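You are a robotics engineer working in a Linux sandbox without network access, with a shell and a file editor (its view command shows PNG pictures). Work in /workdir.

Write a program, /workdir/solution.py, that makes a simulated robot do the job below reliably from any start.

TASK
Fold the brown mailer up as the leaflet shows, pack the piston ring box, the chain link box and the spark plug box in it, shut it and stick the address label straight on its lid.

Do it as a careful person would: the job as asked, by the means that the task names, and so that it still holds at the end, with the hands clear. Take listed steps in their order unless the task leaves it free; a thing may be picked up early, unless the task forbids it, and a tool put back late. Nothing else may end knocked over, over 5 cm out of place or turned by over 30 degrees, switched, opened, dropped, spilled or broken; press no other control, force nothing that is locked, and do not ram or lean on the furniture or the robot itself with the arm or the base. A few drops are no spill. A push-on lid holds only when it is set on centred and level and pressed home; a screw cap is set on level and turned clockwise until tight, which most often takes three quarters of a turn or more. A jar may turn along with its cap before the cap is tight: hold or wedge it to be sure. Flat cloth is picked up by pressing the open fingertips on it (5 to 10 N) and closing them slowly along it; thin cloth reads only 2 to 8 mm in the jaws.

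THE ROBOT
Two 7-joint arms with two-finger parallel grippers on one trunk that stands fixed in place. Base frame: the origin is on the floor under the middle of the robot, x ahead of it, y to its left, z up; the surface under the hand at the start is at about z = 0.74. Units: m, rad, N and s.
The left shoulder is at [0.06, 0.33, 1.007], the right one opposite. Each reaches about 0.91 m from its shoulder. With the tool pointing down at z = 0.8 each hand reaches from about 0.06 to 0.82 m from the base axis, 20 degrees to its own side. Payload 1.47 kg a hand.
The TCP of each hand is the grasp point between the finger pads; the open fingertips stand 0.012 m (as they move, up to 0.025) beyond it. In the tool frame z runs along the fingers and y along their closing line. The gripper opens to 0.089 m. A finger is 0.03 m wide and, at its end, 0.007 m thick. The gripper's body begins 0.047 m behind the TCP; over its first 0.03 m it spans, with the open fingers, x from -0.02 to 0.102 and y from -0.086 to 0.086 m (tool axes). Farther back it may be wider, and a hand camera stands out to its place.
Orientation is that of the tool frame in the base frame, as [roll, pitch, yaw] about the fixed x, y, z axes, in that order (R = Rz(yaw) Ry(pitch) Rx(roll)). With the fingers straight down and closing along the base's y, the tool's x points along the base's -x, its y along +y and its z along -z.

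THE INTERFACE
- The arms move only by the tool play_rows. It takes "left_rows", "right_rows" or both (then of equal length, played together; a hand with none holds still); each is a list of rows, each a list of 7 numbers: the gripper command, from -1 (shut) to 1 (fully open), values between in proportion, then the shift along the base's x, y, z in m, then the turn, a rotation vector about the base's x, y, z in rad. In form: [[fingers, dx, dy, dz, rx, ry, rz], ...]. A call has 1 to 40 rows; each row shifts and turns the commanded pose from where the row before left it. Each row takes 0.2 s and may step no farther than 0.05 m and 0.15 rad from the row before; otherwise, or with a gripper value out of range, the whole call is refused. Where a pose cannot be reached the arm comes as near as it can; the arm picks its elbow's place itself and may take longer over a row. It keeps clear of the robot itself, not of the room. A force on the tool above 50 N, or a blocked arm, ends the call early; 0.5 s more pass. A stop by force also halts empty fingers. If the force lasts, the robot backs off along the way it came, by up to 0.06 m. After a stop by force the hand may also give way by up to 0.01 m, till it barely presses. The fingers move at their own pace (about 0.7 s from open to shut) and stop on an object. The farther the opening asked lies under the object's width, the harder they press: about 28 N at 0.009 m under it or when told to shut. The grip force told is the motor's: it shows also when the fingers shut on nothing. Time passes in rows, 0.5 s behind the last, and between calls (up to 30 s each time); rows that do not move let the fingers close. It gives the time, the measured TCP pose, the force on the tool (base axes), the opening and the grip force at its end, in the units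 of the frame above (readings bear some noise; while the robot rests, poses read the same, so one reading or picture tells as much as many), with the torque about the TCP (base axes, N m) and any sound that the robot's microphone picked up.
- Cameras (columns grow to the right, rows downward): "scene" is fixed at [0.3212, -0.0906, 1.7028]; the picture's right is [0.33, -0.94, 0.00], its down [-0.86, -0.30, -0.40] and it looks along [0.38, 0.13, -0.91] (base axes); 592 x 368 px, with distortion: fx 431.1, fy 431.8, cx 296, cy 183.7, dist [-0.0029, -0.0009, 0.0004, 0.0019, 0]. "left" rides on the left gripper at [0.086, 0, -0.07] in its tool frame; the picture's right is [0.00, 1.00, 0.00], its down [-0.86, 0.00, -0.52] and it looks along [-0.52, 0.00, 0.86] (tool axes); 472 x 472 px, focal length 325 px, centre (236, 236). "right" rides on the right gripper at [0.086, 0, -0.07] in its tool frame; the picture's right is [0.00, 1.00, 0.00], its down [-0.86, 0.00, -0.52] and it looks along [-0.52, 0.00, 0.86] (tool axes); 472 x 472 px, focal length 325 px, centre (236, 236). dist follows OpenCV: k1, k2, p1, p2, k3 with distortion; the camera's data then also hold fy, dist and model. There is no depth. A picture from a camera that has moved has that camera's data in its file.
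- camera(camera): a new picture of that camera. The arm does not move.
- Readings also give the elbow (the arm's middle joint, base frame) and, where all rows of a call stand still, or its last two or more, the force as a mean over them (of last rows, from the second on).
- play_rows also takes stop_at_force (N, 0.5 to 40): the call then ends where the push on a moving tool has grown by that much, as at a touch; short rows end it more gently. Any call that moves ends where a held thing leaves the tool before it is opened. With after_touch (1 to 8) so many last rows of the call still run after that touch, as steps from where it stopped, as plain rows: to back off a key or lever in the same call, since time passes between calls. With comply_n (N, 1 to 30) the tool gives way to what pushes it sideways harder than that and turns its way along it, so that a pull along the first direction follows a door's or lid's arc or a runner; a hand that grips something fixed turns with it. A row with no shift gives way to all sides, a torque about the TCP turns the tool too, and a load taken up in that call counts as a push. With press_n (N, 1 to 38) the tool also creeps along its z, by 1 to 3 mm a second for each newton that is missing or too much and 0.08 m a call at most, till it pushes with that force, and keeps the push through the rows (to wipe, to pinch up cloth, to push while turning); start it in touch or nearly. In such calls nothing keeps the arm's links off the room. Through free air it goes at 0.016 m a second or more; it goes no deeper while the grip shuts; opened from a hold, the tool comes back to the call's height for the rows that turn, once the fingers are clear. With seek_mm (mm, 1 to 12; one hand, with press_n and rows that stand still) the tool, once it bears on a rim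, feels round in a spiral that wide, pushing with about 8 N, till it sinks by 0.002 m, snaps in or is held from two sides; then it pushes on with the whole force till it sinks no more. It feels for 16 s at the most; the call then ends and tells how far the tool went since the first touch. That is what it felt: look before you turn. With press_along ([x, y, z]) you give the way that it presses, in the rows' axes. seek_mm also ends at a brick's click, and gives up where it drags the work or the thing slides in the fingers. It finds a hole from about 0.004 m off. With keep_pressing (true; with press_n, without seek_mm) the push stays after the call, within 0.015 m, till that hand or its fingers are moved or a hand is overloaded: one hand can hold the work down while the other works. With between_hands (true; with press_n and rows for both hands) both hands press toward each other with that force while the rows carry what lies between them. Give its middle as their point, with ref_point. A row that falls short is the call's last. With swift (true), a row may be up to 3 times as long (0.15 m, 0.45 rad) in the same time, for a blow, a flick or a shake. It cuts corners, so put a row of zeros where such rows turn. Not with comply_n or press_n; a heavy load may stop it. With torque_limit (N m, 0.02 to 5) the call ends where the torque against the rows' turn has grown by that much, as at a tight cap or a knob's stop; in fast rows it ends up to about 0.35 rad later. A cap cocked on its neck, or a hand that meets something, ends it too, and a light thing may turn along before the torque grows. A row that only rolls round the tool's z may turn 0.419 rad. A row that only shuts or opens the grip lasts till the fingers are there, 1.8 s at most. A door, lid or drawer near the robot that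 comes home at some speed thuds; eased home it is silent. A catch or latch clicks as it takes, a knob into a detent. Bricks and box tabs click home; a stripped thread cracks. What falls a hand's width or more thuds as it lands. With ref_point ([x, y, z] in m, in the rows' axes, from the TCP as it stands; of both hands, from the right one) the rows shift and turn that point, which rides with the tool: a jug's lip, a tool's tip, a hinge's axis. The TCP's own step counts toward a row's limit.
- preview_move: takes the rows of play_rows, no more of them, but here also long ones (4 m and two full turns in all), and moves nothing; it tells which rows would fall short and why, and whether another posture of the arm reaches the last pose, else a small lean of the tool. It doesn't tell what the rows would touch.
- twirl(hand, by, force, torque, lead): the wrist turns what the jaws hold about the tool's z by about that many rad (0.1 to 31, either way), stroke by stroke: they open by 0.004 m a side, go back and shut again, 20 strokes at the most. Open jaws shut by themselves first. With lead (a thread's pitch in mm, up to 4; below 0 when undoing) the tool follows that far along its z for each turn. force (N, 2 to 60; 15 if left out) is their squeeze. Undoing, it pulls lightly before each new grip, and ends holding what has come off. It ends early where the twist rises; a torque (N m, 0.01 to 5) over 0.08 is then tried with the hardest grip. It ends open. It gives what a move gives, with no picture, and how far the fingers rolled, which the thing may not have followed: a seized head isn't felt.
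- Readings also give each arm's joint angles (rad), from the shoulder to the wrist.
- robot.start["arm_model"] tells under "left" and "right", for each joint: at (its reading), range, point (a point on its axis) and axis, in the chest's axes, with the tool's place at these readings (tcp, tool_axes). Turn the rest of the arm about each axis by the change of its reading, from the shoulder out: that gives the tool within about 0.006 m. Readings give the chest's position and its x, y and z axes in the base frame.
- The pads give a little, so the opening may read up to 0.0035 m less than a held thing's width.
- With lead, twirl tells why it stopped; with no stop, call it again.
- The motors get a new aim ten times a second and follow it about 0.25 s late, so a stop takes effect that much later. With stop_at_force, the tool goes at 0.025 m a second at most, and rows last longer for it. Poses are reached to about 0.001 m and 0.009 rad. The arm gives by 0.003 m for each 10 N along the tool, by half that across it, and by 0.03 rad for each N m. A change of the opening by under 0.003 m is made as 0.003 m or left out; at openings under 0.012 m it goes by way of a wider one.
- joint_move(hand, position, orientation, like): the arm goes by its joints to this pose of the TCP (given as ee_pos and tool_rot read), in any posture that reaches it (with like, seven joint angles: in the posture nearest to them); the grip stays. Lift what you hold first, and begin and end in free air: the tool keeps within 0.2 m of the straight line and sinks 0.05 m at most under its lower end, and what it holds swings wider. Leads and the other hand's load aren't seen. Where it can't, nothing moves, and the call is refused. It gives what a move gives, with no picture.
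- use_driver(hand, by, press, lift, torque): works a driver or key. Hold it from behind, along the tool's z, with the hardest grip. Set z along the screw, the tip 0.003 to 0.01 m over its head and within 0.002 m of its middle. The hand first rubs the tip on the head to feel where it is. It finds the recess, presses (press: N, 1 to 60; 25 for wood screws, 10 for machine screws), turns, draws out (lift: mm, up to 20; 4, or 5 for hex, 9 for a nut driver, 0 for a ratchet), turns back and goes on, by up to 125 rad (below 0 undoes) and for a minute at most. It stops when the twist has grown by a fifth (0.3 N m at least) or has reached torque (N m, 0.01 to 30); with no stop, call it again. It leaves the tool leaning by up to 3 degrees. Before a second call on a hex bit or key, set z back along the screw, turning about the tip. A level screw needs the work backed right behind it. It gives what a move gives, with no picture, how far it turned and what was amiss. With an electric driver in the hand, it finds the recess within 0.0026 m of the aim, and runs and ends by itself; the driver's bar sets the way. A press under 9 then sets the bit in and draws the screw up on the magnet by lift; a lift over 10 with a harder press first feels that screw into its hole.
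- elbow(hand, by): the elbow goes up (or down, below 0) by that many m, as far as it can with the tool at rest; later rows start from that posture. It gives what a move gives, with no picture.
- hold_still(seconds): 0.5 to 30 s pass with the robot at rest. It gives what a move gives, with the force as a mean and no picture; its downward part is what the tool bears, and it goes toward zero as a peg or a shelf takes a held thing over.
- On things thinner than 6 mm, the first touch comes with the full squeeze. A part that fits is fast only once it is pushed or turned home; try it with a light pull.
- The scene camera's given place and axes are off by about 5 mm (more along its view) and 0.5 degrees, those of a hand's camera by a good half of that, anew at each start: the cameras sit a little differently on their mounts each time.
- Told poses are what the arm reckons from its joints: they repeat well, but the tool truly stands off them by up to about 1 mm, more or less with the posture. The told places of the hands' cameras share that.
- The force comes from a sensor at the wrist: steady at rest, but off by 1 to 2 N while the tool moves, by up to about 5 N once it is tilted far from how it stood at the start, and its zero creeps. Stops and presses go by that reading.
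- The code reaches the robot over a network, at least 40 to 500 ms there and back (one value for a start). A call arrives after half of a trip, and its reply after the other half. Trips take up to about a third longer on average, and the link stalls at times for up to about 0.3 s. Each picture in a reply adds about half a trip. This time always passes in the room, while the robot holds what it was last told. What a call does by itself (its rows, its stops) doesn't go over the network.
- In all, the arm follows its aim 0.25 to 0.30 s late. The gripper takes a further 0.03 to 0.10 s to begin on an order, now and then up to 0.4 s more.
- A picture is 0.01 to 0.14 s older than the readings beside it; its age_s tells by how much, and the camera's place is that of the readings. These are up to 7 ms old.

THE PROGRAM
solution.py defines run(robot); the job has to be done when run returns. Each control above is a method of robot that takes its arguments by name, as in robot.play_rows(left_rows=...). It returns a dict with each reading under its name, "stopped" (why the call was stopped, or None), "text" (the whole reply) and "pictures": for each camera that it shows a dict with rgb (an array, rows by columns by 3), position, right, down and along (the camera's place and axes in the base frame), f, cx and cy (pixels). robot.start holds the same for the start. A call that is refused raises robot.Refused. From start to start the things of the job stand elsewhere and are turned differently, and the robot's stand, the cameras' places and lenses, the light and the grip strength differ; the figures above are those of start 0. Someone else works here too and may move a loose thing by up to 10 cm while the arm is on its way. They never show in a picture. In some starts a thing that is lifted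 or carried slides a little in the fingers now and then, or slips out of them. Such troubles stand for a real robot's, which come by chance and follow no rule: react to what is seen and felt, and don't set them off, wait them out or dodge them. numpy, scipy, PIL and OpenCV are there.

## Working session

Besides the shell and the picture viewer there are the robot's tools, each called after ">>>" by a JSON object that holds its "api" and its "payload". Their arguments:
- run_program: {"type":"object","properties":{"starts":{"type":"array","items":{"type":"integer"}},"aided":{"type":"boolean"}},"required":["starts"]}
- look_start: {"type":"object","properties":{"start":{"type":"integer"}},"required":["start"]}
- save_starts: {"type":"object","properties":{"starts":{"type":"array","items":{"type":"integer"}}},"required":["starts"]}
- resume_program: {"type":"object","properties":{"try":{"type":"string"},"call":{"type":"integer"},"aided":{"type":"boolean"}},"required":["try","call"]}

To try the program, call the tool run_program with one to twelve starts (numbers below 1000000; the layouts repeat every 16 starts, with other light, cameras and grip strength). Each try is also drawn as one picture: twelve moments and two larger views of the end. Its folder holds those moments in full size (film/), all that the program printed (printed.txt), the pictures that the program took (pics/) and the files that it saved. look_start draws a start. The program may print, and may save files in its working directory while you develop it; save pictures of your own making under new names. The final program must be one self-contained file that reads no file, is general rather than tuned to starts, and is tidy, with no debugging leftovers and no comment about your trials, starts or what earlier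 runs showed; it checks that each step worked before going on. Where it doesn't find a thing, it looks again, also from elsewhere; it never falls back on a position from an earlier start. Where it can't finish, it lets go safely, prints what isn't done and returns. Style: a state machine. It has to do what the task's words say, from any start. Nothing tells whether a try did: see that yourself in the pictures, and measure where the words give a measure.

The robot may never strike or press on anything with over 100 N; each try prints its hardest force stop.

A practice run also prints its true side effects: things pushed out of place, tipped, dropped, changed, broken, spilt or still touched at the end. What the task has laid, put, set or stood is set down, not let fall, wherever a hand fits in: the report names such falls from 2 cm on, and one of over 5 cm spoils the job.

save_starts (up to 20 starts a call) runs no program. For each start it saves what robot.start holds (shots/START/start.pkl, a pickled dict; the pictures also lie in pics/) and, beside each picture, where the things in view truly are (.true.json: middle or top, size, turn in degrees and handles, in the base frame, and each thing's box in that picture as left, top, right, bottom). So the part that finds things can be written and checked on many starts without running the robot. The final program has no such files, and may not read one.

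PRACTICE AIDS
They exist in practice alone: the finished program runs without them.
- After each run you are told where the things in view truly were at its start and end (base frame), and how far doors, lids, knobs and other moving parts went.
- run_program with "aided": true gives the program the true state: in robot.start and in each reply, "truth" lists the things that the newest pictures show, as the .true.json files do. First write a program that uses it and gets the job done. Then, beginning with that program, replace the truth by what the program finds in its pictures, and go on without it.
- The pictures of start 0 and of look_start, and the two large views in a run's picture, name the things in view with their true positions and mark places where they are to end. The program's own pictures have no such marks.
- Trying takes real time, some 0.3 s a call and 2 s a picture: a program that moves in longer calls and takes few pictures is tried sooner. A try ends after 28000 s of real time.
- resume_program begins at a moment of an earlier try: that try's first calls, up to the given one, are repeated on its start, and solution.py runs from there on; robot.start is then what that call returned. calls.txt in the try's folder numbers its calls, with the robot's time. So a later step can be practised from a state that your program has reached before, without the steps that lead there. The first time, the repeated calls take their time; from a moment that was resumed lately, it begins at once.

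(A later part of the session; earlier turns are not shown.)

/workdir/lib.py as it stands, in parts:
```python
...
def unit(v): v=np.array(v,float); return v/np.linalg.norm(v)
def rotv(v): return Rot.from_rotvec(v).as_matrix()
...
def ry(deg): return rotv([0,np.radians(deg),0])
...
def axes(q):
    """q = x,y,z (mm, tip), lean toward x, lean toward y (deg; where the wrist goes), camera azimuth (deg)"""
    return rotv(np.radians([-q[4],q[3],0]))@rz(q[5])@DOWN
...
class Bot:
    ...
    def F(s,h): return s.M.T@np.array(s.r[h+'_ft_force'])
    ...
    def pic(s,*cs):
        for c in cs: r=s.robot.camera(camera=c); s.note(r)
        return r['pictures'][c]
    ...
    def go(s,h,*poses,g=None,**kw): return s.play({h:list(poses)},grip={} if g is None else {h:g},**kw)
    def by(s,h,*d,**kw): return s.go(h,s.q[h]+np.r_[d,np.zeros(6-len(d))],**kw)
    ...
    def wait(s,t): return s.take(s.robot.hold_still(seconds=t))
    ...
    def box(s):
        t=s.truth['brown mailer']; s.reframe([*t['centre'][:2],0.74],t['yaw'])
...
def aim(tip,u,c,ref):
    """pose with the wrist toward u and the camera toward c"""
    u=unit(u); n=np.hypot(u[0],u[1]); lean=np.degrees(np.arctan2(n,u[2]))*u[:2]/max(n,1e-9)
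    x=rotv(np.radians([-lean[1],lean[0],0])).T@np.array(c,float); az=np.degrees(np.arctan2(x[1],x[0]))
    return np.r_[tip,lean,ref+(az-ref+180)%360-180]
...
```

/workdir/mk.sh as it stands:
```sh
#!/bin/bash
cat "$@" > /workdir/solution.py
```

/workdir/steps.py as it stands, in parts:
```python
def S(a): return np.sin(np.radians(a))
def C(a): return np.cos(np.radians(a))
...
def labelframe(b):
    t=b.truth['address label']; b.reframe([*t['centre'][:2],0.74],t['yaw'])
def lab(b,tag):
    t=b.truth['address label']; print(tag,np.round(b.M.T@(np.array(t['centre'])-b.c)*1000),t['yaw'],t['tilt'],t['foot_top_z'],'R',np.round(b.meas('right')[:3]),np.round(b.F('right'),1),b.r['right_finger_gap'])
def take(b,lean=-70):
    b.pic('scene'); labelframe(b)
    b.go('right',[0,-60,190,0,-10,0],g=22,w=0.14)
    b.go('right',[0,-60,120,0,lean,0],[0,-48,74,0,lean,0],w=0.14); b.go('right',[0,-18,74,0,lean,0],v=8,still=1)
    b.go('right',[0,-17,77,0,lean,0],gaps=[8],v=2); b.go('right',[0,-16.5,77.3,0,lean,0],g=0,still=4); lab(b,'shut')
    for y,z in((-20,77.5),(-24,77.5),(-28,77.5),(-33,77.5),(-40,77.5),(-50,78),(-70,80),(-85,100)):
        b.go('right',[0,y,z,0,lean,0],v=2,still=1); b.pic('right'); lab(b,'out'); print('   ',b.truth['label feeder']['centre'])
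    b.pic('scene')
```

>>> {"api": "resume_program", "payload": {"try": "072_start13", "call": 378, "aided": true}}

```text
start 13: the program ran to its end; ended at 881 s after 23 calls; force stops 0; side effects: parcel label is still touched; picture: runs/076_start13/film.png
truly, at the start (base frame, m): brown mailer middle [0.459, -0.053, 0.741], turned -94.0 degrees; piston ring box middle [0.447, 0.264, 0.748], turned -10.0 degrees; brown mailer inside top [0.463, -0.053, 0.743], turned -94.0 degrees; chain link box middle [0.726, 0.177, 0.748], turned 61.0 degrees; spark plug box middle [0.581, 0.235, 0.75], turned -64.0 degrees; address label middle [0.638, -0.281, 0.815], turned -114.0 degrees; brown mailer right outer wall middle [0.45, -0.175, 0.741], turned to -0.0 degrees (shut 90.0, open 0.0); brown mailer right wall top middle [0.447, -0.21, 0.741], turned to 0.0 degrees (shut 90.0, open 0.0); brown mailer right front ear middle [0.367, -0.158, 0.741], turned to -0.0 degrees (shut 90.0, open 0.0); brown mailer right inner wall middle [0.445, -0.244, 0.741], turned to 0.0 degrees (shut 90.0, open 0.0); brown mailer right back ear middle [0.535, -0.17, 0.741], turned to 0.0 degrees (shut 90.0, open 0.0); brown mailer front wall middle [0.374, -0.047, 0.741], turned to 0.0 degrees (shut 90.0, open 0.0); brown mailer left inner wall middle [0.473, 0.138, 0.741], turned to 0.0 degrees (shut 90.0, open 0.0); new cylinder barrel middle [0.44, 0.428, 0.778], turned -90.0 degrees; brown mailer back wall middle [0.544, -0.059, 0.741], turned to -0.0 degrees (shut 90.0, open 0.0); brown mailer left wall top middle [0.47, 0.104, 0.741], turned to 0.0 degrees (shut 90.0, open 0.0)
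truly, at the end (base frame, m): brown mailer middle [0.432, -0.053, 0.741], turned -89.0 degrees; address label middle [0.579, -0.255, 0.832], turned -119.0 degrees; label feeder middle [0.616, -0.276, 0.785], turned -119.0 degrees; brown mailer right wall top middle [0.433, -0.14, 0.805], turned to 83.6 degrees (shut 90.0, open 0.0); brown mailer right inner wall middle [0.433, -0.137, 0.774], turned to 95.7 degrees (shut 90.0, open 0.0); brown mailer left wall top middle [0.431, 0.035, 0.805], turned to 80.0 degrees (shut 90.0, open 0.0); brown mailer left outer wall middle [0.431, 0.038, 0.773], turned to 89.6 degrees (shut 90.0, open 0.0); brown mailer left lid wing middle [0.433, 0.026, 0.779], turned to 91.8 degrees (shut 90.0, open 0.0); brown mailer left inner wall middle [0.431, 0.031, 0.775], turned to 99.2 degrees (shut 90.0, open 0.0); brown mailer back wall middle [0.486, -0.052, 0.773], turned to 91.1 degrees (shut 90.0, open 0.0); brown mailer lid middle [0.433, -0.053, 0.802], turned to 91.4 degrees (shut 90.0, open 0.0); brown mailer tuck flap middle [0.381, -0.053, 0.772], turned to 88.2 degrees (shut 90.0, open 0.0); brown mailer front wall middle [0.378, -0.053, 0.773], turned to 89.3 degrees (shut 90.0, open 0.0); new cylinder barrel middle [0.44, 0.428, 0.778], turned -90.0 degrees; finned cam cover middle [0.685, 0.433, 0.752], turned -90.0 degrees; mailer leaflet middle [0.895, -0.056, 0.873], turned -86.0 degrees
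truly, parts that move: brown mailer right outer wall turns from 90 (shut) to 0 (open) degrees: -0 at the start, -0 to 89.6 on the way, 89.6 at the end; brown mailer right wall top turns from 90 (shut) to 0 (open) degrees: 0 at the start, 0 to 83.6 on the way, 83.6 at the end; brown mailer right front ear turns from 90 (shut) to 0 (open) degrees: -0 at the start, -0 to -0 on the way, -0 at the end; brown mailer right inner wall turns from 90 (shut) to 0 (open) degrees: 0 at the start, 0 to 95.7 on the way, 95.7 at the end; brown mailer right back ear turns from 90 (shut) to 0 (open) degrees: 0 at the start, 0 to 0 on the way, 0 at the end; brown mailer front wall turns from 90 (shut) to 0 (open) degrees: 0 at the start, 0 to 89.3 on the way, 89.3 at the end; brown mailer left inner wall turns from 90 (shut) to 0 (open) degrees: 0 at the start, 0 to 99.2 on the way, 99.2 at the end; brown mailer back wall turns from 90 (shut) to 0 (open) degrees: -0 at the start, -0 to 91.1 on the way, 91.1 at the end
shut [-0.  1. 79.] -114.0 0 [0.815, 0.824] R [  0. -17.  77.] [ 3.7 -1.1  0.9] 0.0003
out [-0.  1. 79.] -114.0 0 [0.815, 0.824] R [  0. -17.  77.] [1.8 7.  0.5] 0.0003
    [0.682, -0.301, 0.777]
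out [-0.  1. 79.] -114.0 0 [0.815, 0.824] R [  0. -17.  77.] [-0.2 14.6  0.4] 0.0003
    [0.682, -0.3, 0.777]
out [-1. -4. 79.] -115.0 0 [0.815, 0.824] R [  1. -22.  77.] [ 0.2 13.6  0.5] 0.0003
    [0.678, -0.299, 0.777]
out [  0. -10.  79.] -115.0 0 [0.815, 0.824] R [  1. -28.  78.] [ 0.8 10.8  0.4] 0.0003
    [0.672, -0.297, 0.777]
out [ -0. -17.  79.] -115.0 0 [0.815, 0.824] R [  1. -35.  78.] [ 0.4 12.   0.6] 0.0003
    [0.666, -0.295, 0.777]
out [ -0. -26.  79.] -116.0 0 [0.815, 0.824] R [  0. -45.  78.] [ 1.  10.3  0.4] 0.0003
    [0.657, -0.291, 0.777]
out [  1. -47.  79.] -117.0 0 [0.815, 0.824] R [  1. -67.  78.] [ 0.9  9.1 -1.2] 0.0008
    [0.637, -0.285, 0.777]
out [  0. -64.  92.] -119.0 7 [0.824, 0.84] R [ -1. -85.  93.] [  0.7   4.6 -13.4] 0.0008
    [0.616, -0.276, 0.785]
```

```bash
cd /workdir
python3 - <<'E'
s=open('steps.py').read(); s=s[:s.index('def take')]
s+='''def take(b,lean=-70,x=0):
    b.pic('scene'); labelframe(b)
    b.go('right',[x,-60,190,0,-10,0],g=22,w=0.14)
    b.go('right',[x,-60,140,0,lean,0],[x,-48,74,0,lean,0],w=0.14); b.go('right',[x,-17,74,0,lean,0],v=8,still=1)
    b.go('right',[x,-16,76.5,0,lean,0],gaps=[8],v=2); b.go('right',[x,-16,77,0,lean,0],g=0,still=4); lab(b,'shut')
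def probe(b,d,n,tag):
    d=unit(d); q0=b.q['right'].copy(); F0=b.F('right'); out=[]
    for k in range(1,9):
        b.go('right',q0+np.r_[d*k*1.5,0,0,0],v=2,still=3); f=-(b.F('right')-F0)@d; out.append(round(f,1))
        if f>n: break
    b.wait(3); b.pic('right'); lab(b,tag+str(out)); b.go('right',q0,v=2,still=2)
'''
open('steps.py','w').write(s)
E
cat > e.py <<'E'
def run(robot):
    b=Bot(robot); b.box(); b.only=('lid',); take(b)
    arc=lambda l,y0,r:[0,y0+r*S(l),75.5+r*C(l),0,l,0]
    probe(b,[0,0,1],6,'up20'); probe(b,[1,0,0],6,'side'); probe(b,[0,-1,-1],7,'down')
    b.go('right',*[arc(l,-11,5.5) for l in(-60,-50,-40)],still=1); probe(b,[0,-1,1],8,'50')
    b.go('right',*[arc(l,-11,6) for l in(-30,-15,0)],still=1); probe(b,[0,0,1],8,'90'); probe(b,[0,1,1],7,'90b')
    b.go('right',*[arc(l,-11,7.5) for l in(10,20,30)],still=1); probe(b,[0,1,1],7,'120');  probe(b,[0,1,0.2],8,'120b')
E
./mk.sh lib.py steps.py e.py
```

```text
(no output)
```

>>> {"api": "run_program", "payload": {"starts": [13], "aided": true}}

```text
start 13: the program ran to its end; ended at 119 s after 63 calls; force stops 0; side effects: parcel label is still touched; picture: runs/077_start13/film.png
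truly, at the start (base frame, m): brown mailer middle [0.459, -0.053, 0.741], turned -94.0 degrees; piston ring box middle [0.447, 0.264, 0.748], turned -10.0 degrees; brown mailer inside top [0.463, -0.053, 0.743], turned -94.0 degrees; chain link box middle [0.726, 0.177, 0.748], turned 61.0 degrees; spark plug box middle [0.581, 0.235, 0.75], turned -64.0 degrees; address label middle [0.638, -0.281, 0.815], turned -114.0 degrees; brown mailer right outer wall middle [0.45, -0.175, 0.741], turned to -0.0 degrees (shut 90.0, open 0.0); brown mailer right wall top middle [0.447, -0.21, 0.741], turned to 0.0 degrees (shut 90.0, open 0.0); brown mailer right front ear middle [0.367, -0.158, 0.741], turned to -0.0 degrees (shut 90.0, open 0.0); brown mailer right inner wall middle [0.445, -0.244, 0.741], turned to 0.0 degrees (shut 90.0, open 0.0); brown mailer right back ear middle [0.535, -0.17, 0.741], turned to 0.0 degrees (shut 90.0, open 0.0); brown mailer front wall middle [0.374, -0.047, 0.741], turned to 0.0 degrees (shut 90.0, open 0.0); brown mailer left inner wall middle [0.473, 0.138, 0.741], turned to 0.0 degrees (shut 90.0, open 0.0); new cylinder barrel middle [0.44, 0.428, 0.778], turned -90.0 degrees; brown mailer back wall middle [0.544, -0.059, 0.741], turned to -0.0 degrees (shut 90.0, open 0.0); brown mailer left wall top middle [0.47, 0.104, 0.741], turned to 0.0 degrees (shut 90.0, open 0.0)
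truly, at the end (base frame, m): brown mailer middle [0.459, -0.053, 0.741], turned -94.0 degrees; piston ring box middle [0.447, 0.264, 0.748], turned -10.0 degrees; brown mailer inside top [0.463, -0.053, 0.743], turned -94.0 degrees; chain link box middle [0.726, 0.177, 0.748], turned 61.0 degrees; spark plug box middle [0.581, 0.235, 0.75], turned -64.0 degrees; address label middle [0.649, -0.28, 0.826], turned -115.0 degrees; label feeder middle [0.683, -0.3, 0.777], turned -115.0 degrees; brown mailer right lid wing middle [0.62, -0.168, 0.741], turned to 0.0 degrees (shut 90.0, open 0.0); brown mailer right back ear middle [0.535, -0.17, 0.741], turned to 0.0 degrees (shut 90.0, open 0.0); brown mailer right inner wall middle [0.445, -0.244, 0.741], turned to 0.0 degrees (shut 90.0, open 0.0); brown mailer right wall top middle [0.447, -0.21, 0.741], turned to 0.0 degrees (shut 90.0, open 0.0); brown mailer lid middle [0.628, -0.066, 0.741], turned to -0.0 degrees (shut 90.0, open 0.0); brown mailer right outer wall middle [0.45, -0.175, 0.741], turned to -0.0 degrees (shut 90.0, open 0.0); brown mailer tuck flap middle [0.708, -0.071, 0.741], turned to -0.0 degrees (shut 90.0, open 0.0); brown mailer back wall middle [0.544, -0.059, 0.741], turned to -0.0 degrees (shut 90.0, open 0.0); brown mailer right front ear middle [0.367, -0.158, 0.741], turned to -0.0 degrees (shut 90.0, open 0.0)
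truly, parts that move: brown mailer right outer wall turns from 90 (shut) to 0 (open) degrees: -0 at the start, -0 to -0 on the way, -0 at the end; brown mailer right wall top turns from 90 (shut) to 0 (open) degrees: 0 at the start, 0 to 0 on the way, 0 at the end; brown mailer right front ear turns from 90 (shut) to 0 (open) degrees: -0 at the start, -0 to -0 on the way, -0 at the end; brown mailer right inner wall turns from 90 (shut) to 0 (open) degrees: 0 at the start, 0 to 0 on the way, 0 at the end; brown mailer right back ear turns from 90 (shut) to 0 (open) degrees: 0 at the start, 0 to 0 on the way, 0 at the end; brown mailer front wall turns from 90 (shut) to 0 (open) degrees: 0 at the start, 0 to 0 on the way, 0 at the end; brown mailer left inner wall turns from 90 (shut) to 0 (open) degrees: 0 at the start, 0 to 0 on the way, 0 at the end; brown mailer back wall turns from 90 (shut) to 0 (open) degrees: -0 at the start, -0 to -0 on the way, -0 at the end
shut [-0.  1. 79.] -114.0 0 [0.815, 0.824] R [  0. -16.  77.] [0.6 1.7 0.2] 0.0003
up20[np.float64(2.0), np.float64(7.6)] [-1.  1. 80.] -115.0 0 [0.815, 0.825] R [  0. -16.  77.] [ 0.8 -0.8 -8.2] 0.0003
side[np.float64(3.3), np.float64(4.1), np.float64(7.3)] [-1.  1. 79.] -115.0 0 [0.815, 0.824] R [  0. -17.  77.] [-5.8 -1.   0.4] 0.0003
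down[np.float64(3.3), np.float64(5.7), np.float64(8.1)] [-1.  1. 79.] -115.0 0 [0.815, 0.823] R [  0. -17.  77.] [-1.   4.3  5.2] 0.0003
50[np.float64(4.6), np.float64(9.0)] [-3.  3. 84.] -115.0 0 [0.815, 0.834] R [  0. -16.  80.] [-1.1  4.  -6.7] 0.0003
90[np.float64(0.9), np.float64(1.3), np.float64(2.1), np.float64(1.8), np.float64(2.1), np.float64(2.1), np.float64(2.3), np.float64(2.4)] [-5. 10. 87.] -115.0 0 [0.815, 0.839] R [  1. -12.  94.] [ 0.2 -1.6  0.7] 0.0003
90b[np.float64(4.0), np.float64(5.8), np.float64(7.0)] [-5. 10. 87.] -114.0 0 [0.815, 0.839] R [ -0. -12.  83.] [-0.7 -6.5 -0.1] 0.0003
120[np.float64(1.6), np.float64(3.6), np.float64(3.4), np.float64(6.9), np.float64(7.7)] [-5. 10. 86.] -114.0 0 [0.815, 0.836] R [ 1. -7. 83.] [  2.1 -11.4  -2.5] 0.0003
120b[np.float64(1.6), np.float64(4.9), np.float64(5.7), np.float64(9.0)] [-5. 10. 86.] -114.0 0 [0.815, 0.836] R [ 1. -7. 83.] [  3.5 -11.5   2.3] 0.0003
```

```bash
cd /workdir
sed -i 's/out.append(round(f,1))/out.append(round(float(f)))/' steps.py
cat > e.py <<'E'
def run(robot):
    b=Bot(robot); b.box(); b.only=('lid',); b.pic('scene'); labelframe(b)
    for x,lean in((33,-70),(-33,-70),(15,-84)):
        arc=lambda l,y0,r:[x,y0+r*S(l),75.5+r*C(l),0,l,0]
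        b.go('right',[x,-60,190,0,-10,0],g=22,w=0.14)
        b.go('right',[x,-60,140,0,lean,0],[x,-48,74,0,lean,0],w=0.14); b.go('right',[x,-17,74,0,lean,0],v=8,still=1)
        b.go('right',arc(lean,-11,5.5),gaps=[8],v=2); b.go('right',arc(lean,-11,5.5),g=0,still=4); lab(b,'shut')
        probe(b,[0,0,1],7,'up20')
        b.go('right',*[arc(l,-11,5.5) for l in(-60,-50,-40)],still=1); probe(b,[0,0,1],8,'50')
        b.go('right',*[arc(l,-11,5.5) for l in(-50,-60,-70)],still=1); b.go('right',b.q['right'],g=22,still=4); b.by('right',0,-40,0,v=5); b.pic('right'); lab(b,'free'); b.by('right',0,0,60)
E
./mk.sh lib.py steps.py e.py
```

```text
(no output)
```

>>> {"api": "run_program", "payload": {"starts": [13], "aided": true}}

```text
start 13: the program crashed; ended at 110 s after 56 calls; force stops 0; side effects: none; picture: runs/078_start13/film.png
truly, at the start (base frame, m): brown mailer middle [0.459, -0.053, 0.741], turned -94.0 degrees; piston ring box middle [0.447, 0.264, 0.748], turned -10.0 degrees; brown mailer inside top [0.463, -0.053, 0.743], turned -94.0 degrees; chain link box middle [0.726, 0.177, 0.748], turned 61.0 degrees; spark plug box middle [0.581, 0.235, 0.75], turned -64.0 degrees; address label middle [0.638, -0.281, 0.815], turned -114.0 degrees; brown mailer right outer wall middle [0.45, -0.175, 0.741], turned to -0.0 degrees (shut 90.0, open 0.0); brown mailer right wall top middle [0.447, -0.21, 0.741], turned to 0.0 degrees (shut 90.0, open 0.0); brown mailer right front ear middle [0.367, -0.158, 0.741], turned to -0.0 degrees (shut 90.0, open 0.0); brown mailer right inner wall middle [0.445, -0.244, 0.741], turned to 0.0 degrees (shut 90.0, open 0.0); brown mailer right back ear middle [0.535, -0.17, 0.741], turned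 to 0.0 degrees (shut 90.0, open 0.0); brown mailer front wall middle [0.374, -0.047, 0.741], turned to 0.0 degrees (shut 90.0, open 0.0); brown mailer left inner wall middle [0.473, 0.138, 0.741], turned to 0.0 degrees (shut 90.0, open 0.0); new cylinder barrel middle [0.44, 0.428, 0.778], turned -90.0 degrees; brown mailer back wall middle [0.544, -0.059, 0.741], turned to -0.0 degrees (shut 90.0, open 0.0); brown mailer left wall top middle [0.47, 0.104, 0.741], turned to 0.0 degrees (shut 90.0, open 0.0)
truly, at the end (base frame, m): brown mailer middle [0.459, -0.053, 0.741], turned -94.0 degrees; piston ring box middle [0.447, 0.264, 0.748], turned -10.0 degrees; brown mailer inside top [0.463, -0.053, 0.743], turned -94.0 degrees; chain link box middle [0.726, 0.177, 0.748], turned 61.0 degrees; spark plug box middle [0.581, 0.235, 0.75], turned -64.0 degrees; address label middle [0.638, -0.281, 0.815], turned -115.0 degrees; label feeder middle [0.682, -0.3, 0.777], turned -115.0 degrees; brown mailer right lid wing middle [0.62, -0.168, 0.741], turned to 0.0 degrees (shut 90.0, open 0.0); brown mailer right back ear middle [0.535, -0.17, 0.741], turned to 0.0 degrees (shut 90.0, open 0.0); brown mailer right inner wall middle [0.445, -0.244, 0.741], turned to 0.0 degrees (shut 90.0, open 0.0); brown mailer right outer wall middle [0.45, -0.175, 0.741], turned to -0.0 degrees (shut 90.0, open 0.0); brown mailer lid middle [0.628, -0.066, 0.741], turned to -0.0 degrees (shut 90.0, open 0.0); brown mailer back wall middle [0.544, -0.059, 0.741], turned to -0.0 degrees (shut 90.0, open 0.0); brown mailer tuck flap middle [0.708, -0.071, 0.741], turned to -0.0 degrees (shut 90.0, open 0.0); brown mailer right front ear middle [0.367, -0.158, 0.741], turned to -0.0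 degrees (shut 90.0, open 0.0); brown mailer front wall middle [0.374, -0.047, 0.741], turned to 0.0 degrees (shut 90.0, open 0.0)
truly, parts that move: brown mailer right outer wall turns from 90 (shut) to 0 (open) degrees: -0 at the start, -0 to -0 on the way, -0 at the end; brown mailer right wall top turns from 90 (shut) to 0 (open) degrees: 0 at the start, 0 to 0 on the way, 0 at the end; brown mailer right front ear turns from 90 (shut) to 0 (open) degrees: -0 at the start, -0 to -0 on the way, -0 at the end; brown mailer right inner wall turns from 90 (shut) to 0 (open) degrees: 0 at the start, 0 to 0 on the way, 0 at the end; brown mailer right back ear turns from 90 (shut) to 0 (open) degrees: 0 at the start, 0 to 0 on the way, 0 at the end; brown mailer front wall turns from 90 (shut) to 0 (open) degrees: 0 at the start, 0 to 0 on the way, 0 at the end; brown mailer left inner wall turns from 90 (shut) to 0 (open) degrees: 0 at the start, 0 to 0 on the way, 0 at the end; brown mailer back wall turns from 90 (shut) to 0 (open) degrees: -0 at the start, -0 to -0 on the way, -0 at the end
shut [-0.  1. 79.] -114.0 0 [0.815, 0.824] R [ 32. -16.  77.] [ 0.8  1.  -0.2] 0.0003
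up20[5, 9] [-0.  1. 80.] -114.0 0 [0.815, 0.825] R [ 33. -16.  78.] [ 1.   0.2 -9.2] 0.0003
50[4, 0, 0, 0, 0, 0, 0, 0] [-1.  3. 91.] -115.0 19 [0.815, 0.846] R [ 33. -15.  91.] [ 0.1  0.7 -0.2] 0.0003
free [ 0.  0. 75.] -115.0 0 [0.814, 0.816] R [ 33. -56.  77.] [0.3 0.6 0.4] 0.0219
shut [ 1.  0. 79.] -115.0 0 [0.814, 0.824] R [-33. -17.  77.] [0.6 0.2 0.1] 0.0003
up20[5, 8] [-0.  1. 80.] -115.0 0 [0.815, 0.824] R [-33. -17.  78.] [ 3.1 -0.7 -7.7] 0.0003
50[2, 4, 6, 7, 8, 9] [ 2.  3. 88.] -114.0 2 [0.818, 0.838] R [-33. -13.  85.] [  0.9   3.6 -12.3] 0.0003
free [ 0.  0. 75.] -115.0 0 [0.815, 0.816] R [-33. -57.  77.] [0.4 0.3 0.2] 0.0219
   STOPPED stopped in row 5 (right hand): the arm was blocked; the commanded pose is now the measured
stop t110 L[-371 -424 303|0 0 0|g89] R[15 -22 75|1 0 -0|g22] M -135 -256 1 y20 t0 | 
Traceback (most recent call last):
  File "solution.py", line 351, in run
    b.go('right',[x,-60,140,0,lean,0],[x,-48,74,0,lean,0],w=0.14); b.go('right',[x,-17,74,0,lean,0],v=8,still=1)
                                                                   ~~~~^^^^^^^^^^^^^^^^^^^^^^^^^^^^^^^^^^^^^^^^^
  File "solution.py", line 104, in go
    def go(s,h,*poses,g=None,**kw): return s.play({h:list(poses)},grip={} if g is None else {h:g},**kw)
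                                           ~~~~~~^^^^^^^^^^^^^^^^^^^^^^^^^^^^^^^^^^^^^^^^^^^^^^^^^^^^^^
  File "solution.py", line 82, in play
    r=s.take(s.robot.play_rows(**{h+'_rows':s.rows(s.q[h],seq[h][a:a+40],gs[h][a:a+40]) for h in hs},**kw))
  File "solution.py", line 53, in take
    if r.get('stopped') and 'as was asked' not in r['stopped']: print('   STOPPED',r['stopped'][:90]); 'held thing' in r['stopped'] or s.show('stop'); assert s.lax or 'held thing' in r['stopped']
                                                                                                                                                              ^^^^^^^^^^^^^^^^^^^^^^^^^^^^^^^^^^^^^
AssertionError
```

```bash
cd /workdir; d=$(ls -dt runs/*/ | head -1); python3 - <<E
import cv2,glob,numpy as np
f=sorted(glob.glob('$d/pics/*right.png'))[1:]
print(f)
I=[cv2.resize(cv2.imread(p)[100:440,110:330],None,fx=2.4,fy=2.4,interpolation=cv2.INTER_CUBIC) for p in f]
while len(I)%3: I.append(I[0]*0)
cv2.imwrite('tmp/m.png',np.vstack([np.hstack(I[i:i+3]) for i in range(0,len(I),3)]))
E
```

```text
['runs/078_start13//pics/013_right.png', 'runs/078_start13//pics/029_right.png', 'runs/078_start13//pics/035_right.png', 'runs/078_start13//pics/048_right.png', 'runs/078_start13//pics/061_right.png', 'runs/078_start13//pics/068_right.png']
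```

View /workdir/tmp/m.png

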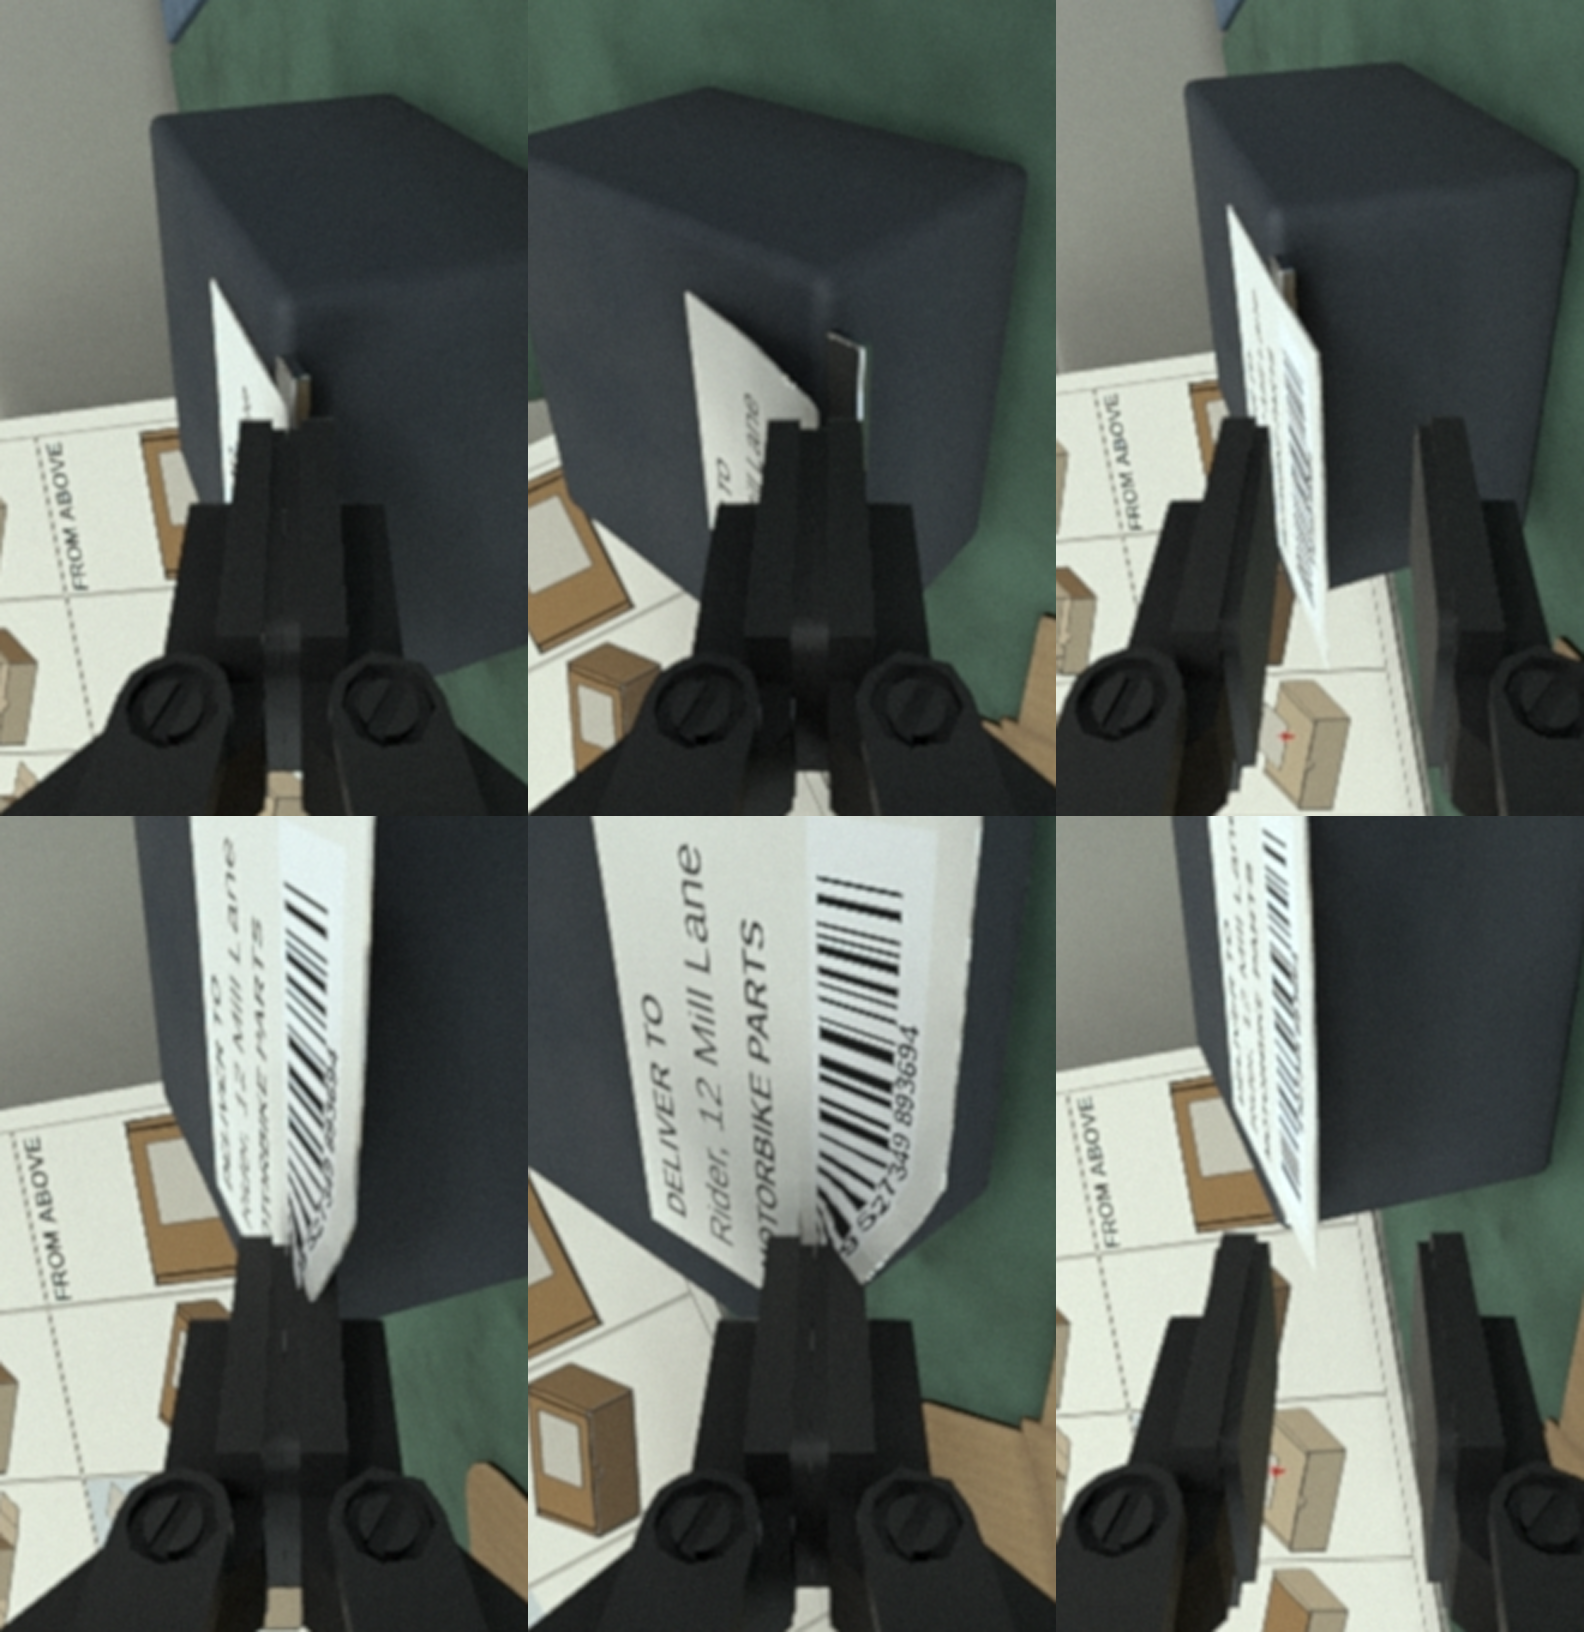

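```bash
cd /workdir
cat > e.py <<'E'
def run(robot):
    b=Bot(robot); b.box(); b.only=('lid',); b.pic('scene'); labelframe(b); lean=-68
    b.go('right',[0,-60,190,0,-10,0],g=22,w=0.14); b.go('right',[0,-60,140,0,lean,0],w=0.14)
    for x,l1 in((33,-40),(33,-68),(33,-20),(22,-40),(42,-40),(-33,-40),(0,-40),(33,-40)):
        arc=lambda l,y0=-11,r=5.5:[x,y0+r*S(l),75.5+r*C(l),0,l,0]
        b.go('right',[x,-48,74,0,lean,0],w=0.14); b.go('right',[x,-17,74,0,lean,0],v=8,still=1)
        b.go('right',arc(lean),gaps=[8],v=2); b.go('right',arc(lean),g=0,still=4)
        b.go('right',*[arc(l) for l in np.linspace(lean,l1,3)],still=1); q0=b.q['right'].copy(); out=[]
        for k in range(1,22):
            b.go('right',q0+[0,0,k*0.6,0,0,0],v=2,still=1); F=b.F('right'); out.append(-F[2])
            if max(out)-out[-1]>2 or out[-1]>11: break
        b.pic('right'); print(x,l1,' '.join(f'{f:.1f}' for f in out)); lab(b,'   ')
        b.go('right',q0,*[arc(l) for l in np.linspace(l1,lean,3)],v=3,still=1); b.go('right',b.q['right'],g=22,still=4); b.by('right',0,-35,0,v=8)
E
./mk.sh lib.py steps.py e.py
```

```text
(no output)
```

>>> {"api": "run_program", "payload": {"starts": [13], "aided": true}}

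```text
start 13: the program ran to its end; ended at 261 s after 175 calls; force stops 0; side effects: none; picture: runs/079_start13/film.png
truly, at the start (base frame, m): brown mailer middle [0.459, -0.053, 0.741], turned -94.0 degrees; piston ring box middle [0.447, 0.264, 0.748], turned -10.0 degrees; brown mailer inside top [0.463, -0.053, 0.743], turned -94.0 degrees; chain link box middle [0.726, 0.177, 0.748], turned 61.0 degrees; spark plug box middle [0.581, 0.235, 0.75], turned -64.0 degrees; address label middle [0.638, -0.281, 0.815], turned -114.0 degrees; brown mailer right outer wall middle [0.45, -0.175, 0.741], turned to -0.0 degrees (shut 90.0, open 0.0); brown mailer right wall top middle [0.447, -0.21, 0.741], turned to 0.0 degrees (shut 90.0, open 0.0); brown mailer right front ear middle [0.367, -0.158, 0.741], turned to -0.0 degrees (shut 90.0, open 0.0); brown mailer right inner wall middle [0.445, -0.244, 0.741], turned to 0.0 degrees (shut 90.0, open 0.0); brown mailer right back ear middle [0.535, -0.17, 0.741], turned to 0.0 degrees (shut 90.0, open 0.0); brown mailer front wall middle [0.374, -0.047, 0.741], turned to 0.0 degrees (shut 90.0, open 0.0); brown mailer left inner wall middle [0.473, 0.138, 0.741], turned to 0.0 degrees (shut 90.0, open 0.0); new cylinder barrel middle [0.44, 0.428, 0.778], turned -90.0 degrees; brown mailer back wall middle [0.544, -0.059, 0.741], turned to -0.0 degrees (shut 90.0, open 0.0); brown mailer left wall top middle [0.47, 0.104, 0.741], turned to 0.0 degrees (shut 90.0, open 0.0)
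truly, at the end (base frame, m): brown mailer middle [0.459, -0.053, 0.741], turned -94.0 degrees; piston ring box middle [0.447, 0.264, 0.748], turned -10.0 degrees; brown mailer inside top [0.463, -0.053, 0.743], turned -94.0 degrees; chain link box middle [0.726, 0.177, 0.748], turned 61.0 degrees; spark plug box middle [0.581, 0.235, 0.75], turned -64.0 degrees; address label middle [0.64, -0.281, 0.816], turned -114.0 degrees; label feeder middle [0.681, -0.3, 0.777], turned -114.0 degrees; brown mailer right back ear middle [0.535, -0.17, 0.741], turned to 0.0 degrees (shut 90.0, open 0.0); brown mailer right lid wing middle [0.62, -0.168, 0.741], turned to 0.0 degrees (shut 90.0, open 0.0); brown mailer right outer wall middle [0.45, -0.175, 0.741], turned to -0.0 degrees (shut 90.0, open 0.0); brown mailer back wall middle [0.544, -0.059, 0.741], turned to -0.0 degrees (shut 90.0, open 0.0); brown mailer right front ear middle [0.367, -0.158, 0.741], turned to -0.0 degrees (shut 90.0, open 0.0); brown mailer lid middle [0.628, -0.066, 0.741], turned to -0.0 degrees (shut 90.0, open 0.0); brown mailer tuck flap middle [0.708, -0.071, 0.741], turned to -0.0 degrees (shut 90.0, open 0.0); brown mailer front wall middle [0.374, -0.047, 0.741], turned to 0.0 degrees (shut 90.0, open 0.0); brown mailer left lid wing middle [0.636, 0.037, 0.741], turned to 0.0 degrees (shut 90.0, open 0.0)
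truly, parts that move: brown mailer right outer wall turns from 90 (shut) to 0 (open) degrees: -0 at the start, -0 to -0 on the way, -0 at the end; brown mailer right wall top turns from 90 (shut) to 0 (open) degrees: 0 at the start, 0 to 0 on the way, 0 at the end; brown mailer right front ear turns from 90 (shut) to 0 (open) degrees: -0 at the start, -0 to -0 on the way, -0 at the end; brown mailer right inner wall turns from 90 (shut) to 0 (open) degrees: 0 at the start, 0 to 0 on the way, 0 at the end; brown mailer right back ear turns from 90 (shut) to 0 (open) degrees: 0 at the start, 0 to 0 on the way, 0 at the end; brown mailer front wall turns from 90 (shut) to 0 (open) degrees: 0 at the start, 0 to 0 on the way, 0 at the end; brown mailer left inner wall turns from 90 (shut) to 0 (open) degrees: 0 at the start, 0 to 0 on the way, 0 at the end; brown mailer back wall turns from 90 (shut) to 0 (open) degrees: -0 at the start, -0 to -0 on the way, -0 at the end
33 -40 0.1 3.2 3.1 7.4 6.7 9.0 8.6 8.9 9.0 8.7 9.3 9.5 9.5 9.8 9.0 9.7 9.8 9.6 9.8 11.6
    [-1.  7. 88.] -114.0 2 [0.818, 0.839] R [ 33. -14.  88.] [ -0.7   2.3 -11.6] 0.0003
33 -68 0.2 3.9 4.7 6.7 7.6 10.8 10.6 10.5 -0.2
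    [ 1.  1. 82.] -114.0 8 [0.815, 0.83] R [ 34. -16.  83.] [0.7 0.2 0.2] 0.0003
33 -20 -1.1 1.8 1.6 1.6 2.0 2.4 3.2 2.2 2.9 2.8 2.6 2.8 2.5 3.0 0.1
    [-2.  9. 87.] -114.0 3 [0.815, 0.839] R [ 34. -13.  89.] [ 0.   0.4 -0.1] 0.0003
22 -40 -3.2 -0.5 -0.3 1.3 1.3 3.6 3.1 5.0 5.4 7.3 9.3 9.2 10.6 10.6 10.7 12.3
    [-1.  6. 85.] -114.0 0 [0.815, 0.834] R [ 23. -15.  82.] [ -1.9   7.4 -12.3] 0.0003
42 -40 -2.3 -1.3 -1.1 2.5 3.1 5.5 6.4 0.1
    [-1.  5. 85.] -114.0 5 [0.815, 0.836] R [ 42. -16.  84.] [ 0.1  0.5 -0.1] 0.0003
-33 -40 -3.4 -1.1 2.2 2.9 6.5 7.1 9.6 9.6 10.2 11.0 12.6
    [ 3.  3. 86.] -114.0 1 [0.816, 0.836] R [-32. -14.  83.] [  0.6   3.2 -12.6] 0.0003
0 -40 0.2 0.6 2.1 2.5 4.2 6.4 6.5 8.4 7.5 9.7 9.8 11.5
    [-2.  5. 84.] -113.0 0 [0.815, 0.834] R [  1. -15.  81.] [ -0.3   5.9 -11.5] 0.0003
33 -40 -3.2 -1.4 -0.2 1.8 5.7 7.1 9.7 9.7 11.2
    [-2.  5. 85.] -113.0 0 [0.815, 0.834] R [ 34. -14.  81.] [  1.1   1.7 -11.2] 0.0008
```

```bash
cd /workdir
cat > e.py <<'E'
def wrench(b,r0):
    F=b.F('right')-b.M.T@r0['right_ft_force']; T=b.M.T@(np.array(b.r['right_torque'])-r0['right_torque']); p=b.M.T@(np.array(b.r['right_ee_pos'])-b.c)-[0,0,0.075]
    return -F,-(T+np.cross(p,F))
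def run(robot):
    b=Bot(robot); b.box(); b.only=('lid',); b.pic('scene'); labelframe(b); lean=-68
    b.go('right',[0,-60,190,0,-10,0],g=22,w=0.14); b.go('right',[0,-60,140,0,lean,0],w=0.14)
    for x,ax,dz in((0,(0,-1,0),0),(0,(0,1,0),0),(33,(0,-1,0),0.3),(-33,(0,1,0),0.3),(0,(0,0,1),0),(42,(0,0,0),0.8),(-42,(0,0,0),0.8)):
        arc=lambda l,y0=-11,r=5.5:[x,y0+r*S(l),75.5+r*C(l),0,l,0]
        b.go('right',[x,-48,74,0,lean,0],w=0.14); b.go('right',[x,-17,74,0,lean,0],v=8,still=3); r0=b.r
        b.go('right',arc(lean),gaps=[8],v=2); b.go('right',arc(lean),g=0,still=4)
        q0=b.q['right'].copy(); out=[]; A=axes(q0)
        for k in range(1,14):
            R=rotv(np.radians(np.array(ax)*k*1.0))@A
            b.go('right',aim(q0[:3]+[0,0,k*dz],-R[:,2],R[:,0],0),v=2,still=2); F,T=wrench(b,r0); out.append(np.r_[F,T*10]); m=[np.linalg.norm(o[3:]) for o in out]
            if max(m)-m[-1]>1.2 or F[2]>11 or m[-1]>9: break
        b.pic('right'); print(x,ax,k,' '.join(f'{f:.1f}' for f in m),np.round(out[int(np.argmax(m))],1)); lab(b,'   ')
        b.go('right',q0,v=3,still=1); b.go('right',b.q['right'],g=22,still=4); b.by('right',0,-35,0,v=8)
E
./mk.sh lib.py steps.py e.py
```

```text
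(no output)
```

>>> {"api": "run_program", "payload": {"starts": [13], "aided": true}}

```text
start 13: the program ran to its end; ended at 195 s after 124 calls; force stops 0; side effects: none; picture: runs/080_start13/film.png
truly, at the start (base frame, m): brown mailer middle [0.459, -0.053, 0.741], turned -94.0 degrees; piston ring box middle [0.447, 0.264, 0.748], turned -10.0 degrees; brown mailer inside top [0.463, -0.053, 0.743], turned -94.0 degrees; chain link box middle [0.726, 0.177, 0.748], turned 61.0 degrees; spark plug box middle [0.581, 0.235, 0.75], turned -64.0 degrees; address label middle [0.638, -0.281, 0.815], turned -114.0 degrees; brown mailer right outer wall middle [0.45, -0.175, 0.741], turned to -0.0 degrees (shut 90.0, open 0.0); brown mailer right wall top middle [0.447, -0.21, 0.741], turned to 0.0 degrees (shut 90.0, open 0.0); brown mailer right front ear middle [0.367, -0.158, 0.741], turned to -0.0 degrees (shut 90.0, open 0.0); brown mailer right inner wall middle [0.445, -0.244, 0.741], turned to 0.0 degrees (shut 90.0, open 0.0); brown mailer right back ear middle [0.535, -0.17, 0.741], turned to 0.0 degrees (shut 90.0, open 0.0); brown mailer front wall middle [0.374, -0.047, 0.741], turned to 0.0 degrees (shut 90.0, open 0.0); brown mailer left inner wall middle [0.473, 0.138, 0.741], turned to 0.0 degrees (shut 90.0, open 0.0); new cylinder barrel middle [0.44, 0.428, 0.778], turned -90.0 degrees; brown mailer back wall middle [0.544, -0.059, 0.741], turned to -0.0 degrees (shut 90.0, open 0.0); brown mailer left wall top middle [0.47, 0.104, 0.741], turned to 0.0 degrees (shut 90.0, open 0.0)
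truly, at the end (base frame, m): brown mailer middle [0.459, -0.053, 0.741], turned -94.0 degrees; piston ring box middle [0.447, 0.264, 0.748], turned -10.0 degrees; brown mailer inside top [0.463, -0.053, 0.743], turned -94.0 degrees; chain link box middle [0.726, 0.177, 0.748], turned 61.0 degrees; spark plug box middle [0.581, 0.235, 0.75], turned -64.0 degrees; address label middle [0.641, -0.282, 0.816], turned -114.0 degrees; brown mailer right lid wing middle [0.62, -0.168, 0.741], turned to 0.0 degrees (shut 90.0, open 0.0); label feeder middle [0.683, -0.301, 0.777], turned -114.0 degrees; brown mailer right wall top middle [0.447, -0.21, 0.741], turned to 0.0 degrees (shut 90.0, open 0.0); brown mailer right outer wall middle [0.45, -0.175, 0.741], turned to -0.0 degrees (shut 90.0, open 0.0); brown mailer right inner wall middle [0.445, -0.244, 0.741], turned to 0.0 degrees (shut 90.0, open 0.0); brown mailer lid middle [0.628, -0.066, 0.741], turned to -0.0 degrees (shut 90.0, open 0.0); brown mailer back wall middle [0.544, -0.059, 0.741], turned to -0.0 degrees (shut 90.0, open 0.0); brown mailer tuck flap middle [0.708, -0.071, 0.741], turned to -0.0 degrees (shut 90.0, open 0.0); brown mailer left lid wing middle [0.636, 0.037, 0.741], turned to 0.0 degrees (shut 90.0, open 0.0); brown mailer left back ear middle [0.551, 0.052, 0.741], turned to 0.0 degrees (shut 90.0, open 0.0)
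truly, parts that move: brown mailer right outer wall turns from 90 (shut) to 0 (open) degrees: -0 at the start, -0 to -0 on the way, -0 at the end; brown mailer right wall top turns from 90 (shut) to 0 (open) degrees: 0 at the start, 0 to 0 on the way, 0 at the end; brown mailer right front ear turns from 90 (shut) to 0 (open) degrees: -0 at the start, -0 to -0 on the way, -0 at the end; brown mailer right inner wall turns from 90 (shut) to 0 (open) degrees: 0 at the start, 0 to 0 on the way, 0 at the end; brown mailer right back ear turns from 90 (shut) to 0 (open) degrees: 0 at the start, 0 to 0 on the way, 0 at the end; brown mailer front wall turns from 90 (shut) to 0 (open) degrees: 0 at the start, 0 to 0 on the way, 0 at the end; brown mailer left inner wall turns from 90 (shut) to 0 (open) degrees: 0 at the start, 0 to 0 on the way, 0 at the end; brown mailer back wall turns from 90 (shut) to 0 (open) degrees: -0 at the start, -0 to -0 on the way, -0 at the end
0 (0, -1, 0) 13 2.8 6.7 7.9 7.9 7.9 8.4 8.8 7.9 8.2 8.2 8.3 8.1 8.5 [-2.2  0.   0.3  1.2 -8.6 -0.8]
    [-0.  1. 81.] -114.0 0 [0.815, 0.826] R [  0. -16.  77.] [ 1.  -0.2  0. ] 0.0059
0 (0, 1, 0) 13 4.3 6.2 7.0 7.1 7.4 7.8 7.9 8.0 7.6 8.5 8.3 7.9 8.5 [-0.3 -0.3  0.4  0.7  6.  -6. ]
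    [-0.  1. 80.] -114.0 0 [0.815, 0.825] R [  1. -16.  77.] [ 1.  -0.4 -4.8] 0.0057
33 (0, -1, 0) 6 0.4 0.2 0.6 0.6 1.7 0.5 [ 0.7  0.1  1.  -0.6 -0.2  1.6]
    [-1.  3. 82.] -115.0 2 [0.815, 0.828] R [ 34. -16.  80.] [0.5 0.4 0.1] 0.0003
-33 (0, 1, 0) 13 1.3 0.4 0.7 0.9 0.3 0.4 0.4 1.1 0.5 0.2 0.5 1.3 0.3 [-3.  -1.   0.3 -0.4 -0.2 -1.3]
    [ 0.  2. 83.] -115.0 2 [0.815, 0.832] R [-32. -16.  82.] [ 2.8  1.3 -0.3] 0.0003
0 (0, 0, 1) 13 2.4 5.1 6.0 5.9 6.6 6.7 6.7 6.7 7.4 7.1 7.5 6.9 7.3 [-0.6  4.3 -0.3  1.9 -4.3  5.9]
    [-0.  3. 80.] -114.0 0 [0.815, 0.825] R [  2. -17.  78.] [ 1.1 -2.9  0.2] 0.0019
42 (0, 0, 0) 4 1.2 2.7 1.8 1.3 [1.3 1.1 4.5 0.7 0.4 2.6]
    [-0.  3. 81.] -114.0 0 [0.816, 0.826] R [ 43. -16.  79.] [-0.1  0.1 -6.6] 0.0003
-42 (0, 0, 0) 3 1.4 3.3 0.3 [-1.8  0.7  2.2  1.2 -0.7 -3. ]
    [-0.  3. 81.] -114.0 5 [0.815, 0.827] R [-41. -17.  81.] [0.4 0.4 0. ] 0.0003
```

```bash
cd /workdir
cat > e.py <<'E'
def run(robot):
    b=Bot(robot); b.box(); b.only=('lid',); b.pic('scene'); labelframe(b); lean=-68; x=33
    b.go('right',[0,-60,190,0,-10,0],g=22,w=0.14); b.go('right',[0,-60,140,0,lean,0],w=0.14)
    b.go('left',[-190,-60,130,-55,-20,190],w=0.14,g=89)
    arc=lambda l,y0=-11,r=5.5:[x,y0+r*S(l),75.5+r*C(l),0,l,0]
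    b.go('right',[x,-48,74,0,lean,0],w=0.14); b.go('right',[x,-17,74,0,lean,0],v=8,still=3); F0=b.F('right')
    b.go('right',arc(lean),gaps=[8],v=2); b.go('right',arc(lean),g=0,still=4)
    q0=b.q['right'].copy(); A=axes(q0); p=q0[:3].copy(); roll=0
    for k in range(1,25):
        F=b.F('right')-F0; roll=min(roll+3,45); R=ry(-roll)@A
        p+=[np.clip(F[0]*0.6,-3,3)-roll/60,np.clip(F[1]*0.5,-2,2),2.5 if F[2]>-5 else 0]
        b.go('right',aim(p,-R[:,2],R[:,0],0),v=2,still=2)
        if k%2==0:
            k%4==0 and b.pic('left','right'); lab(b,str(roll))
    b.pic('scene')
E
./mk.sh lib.py steps.py e.py
```

```text
(no output)
```

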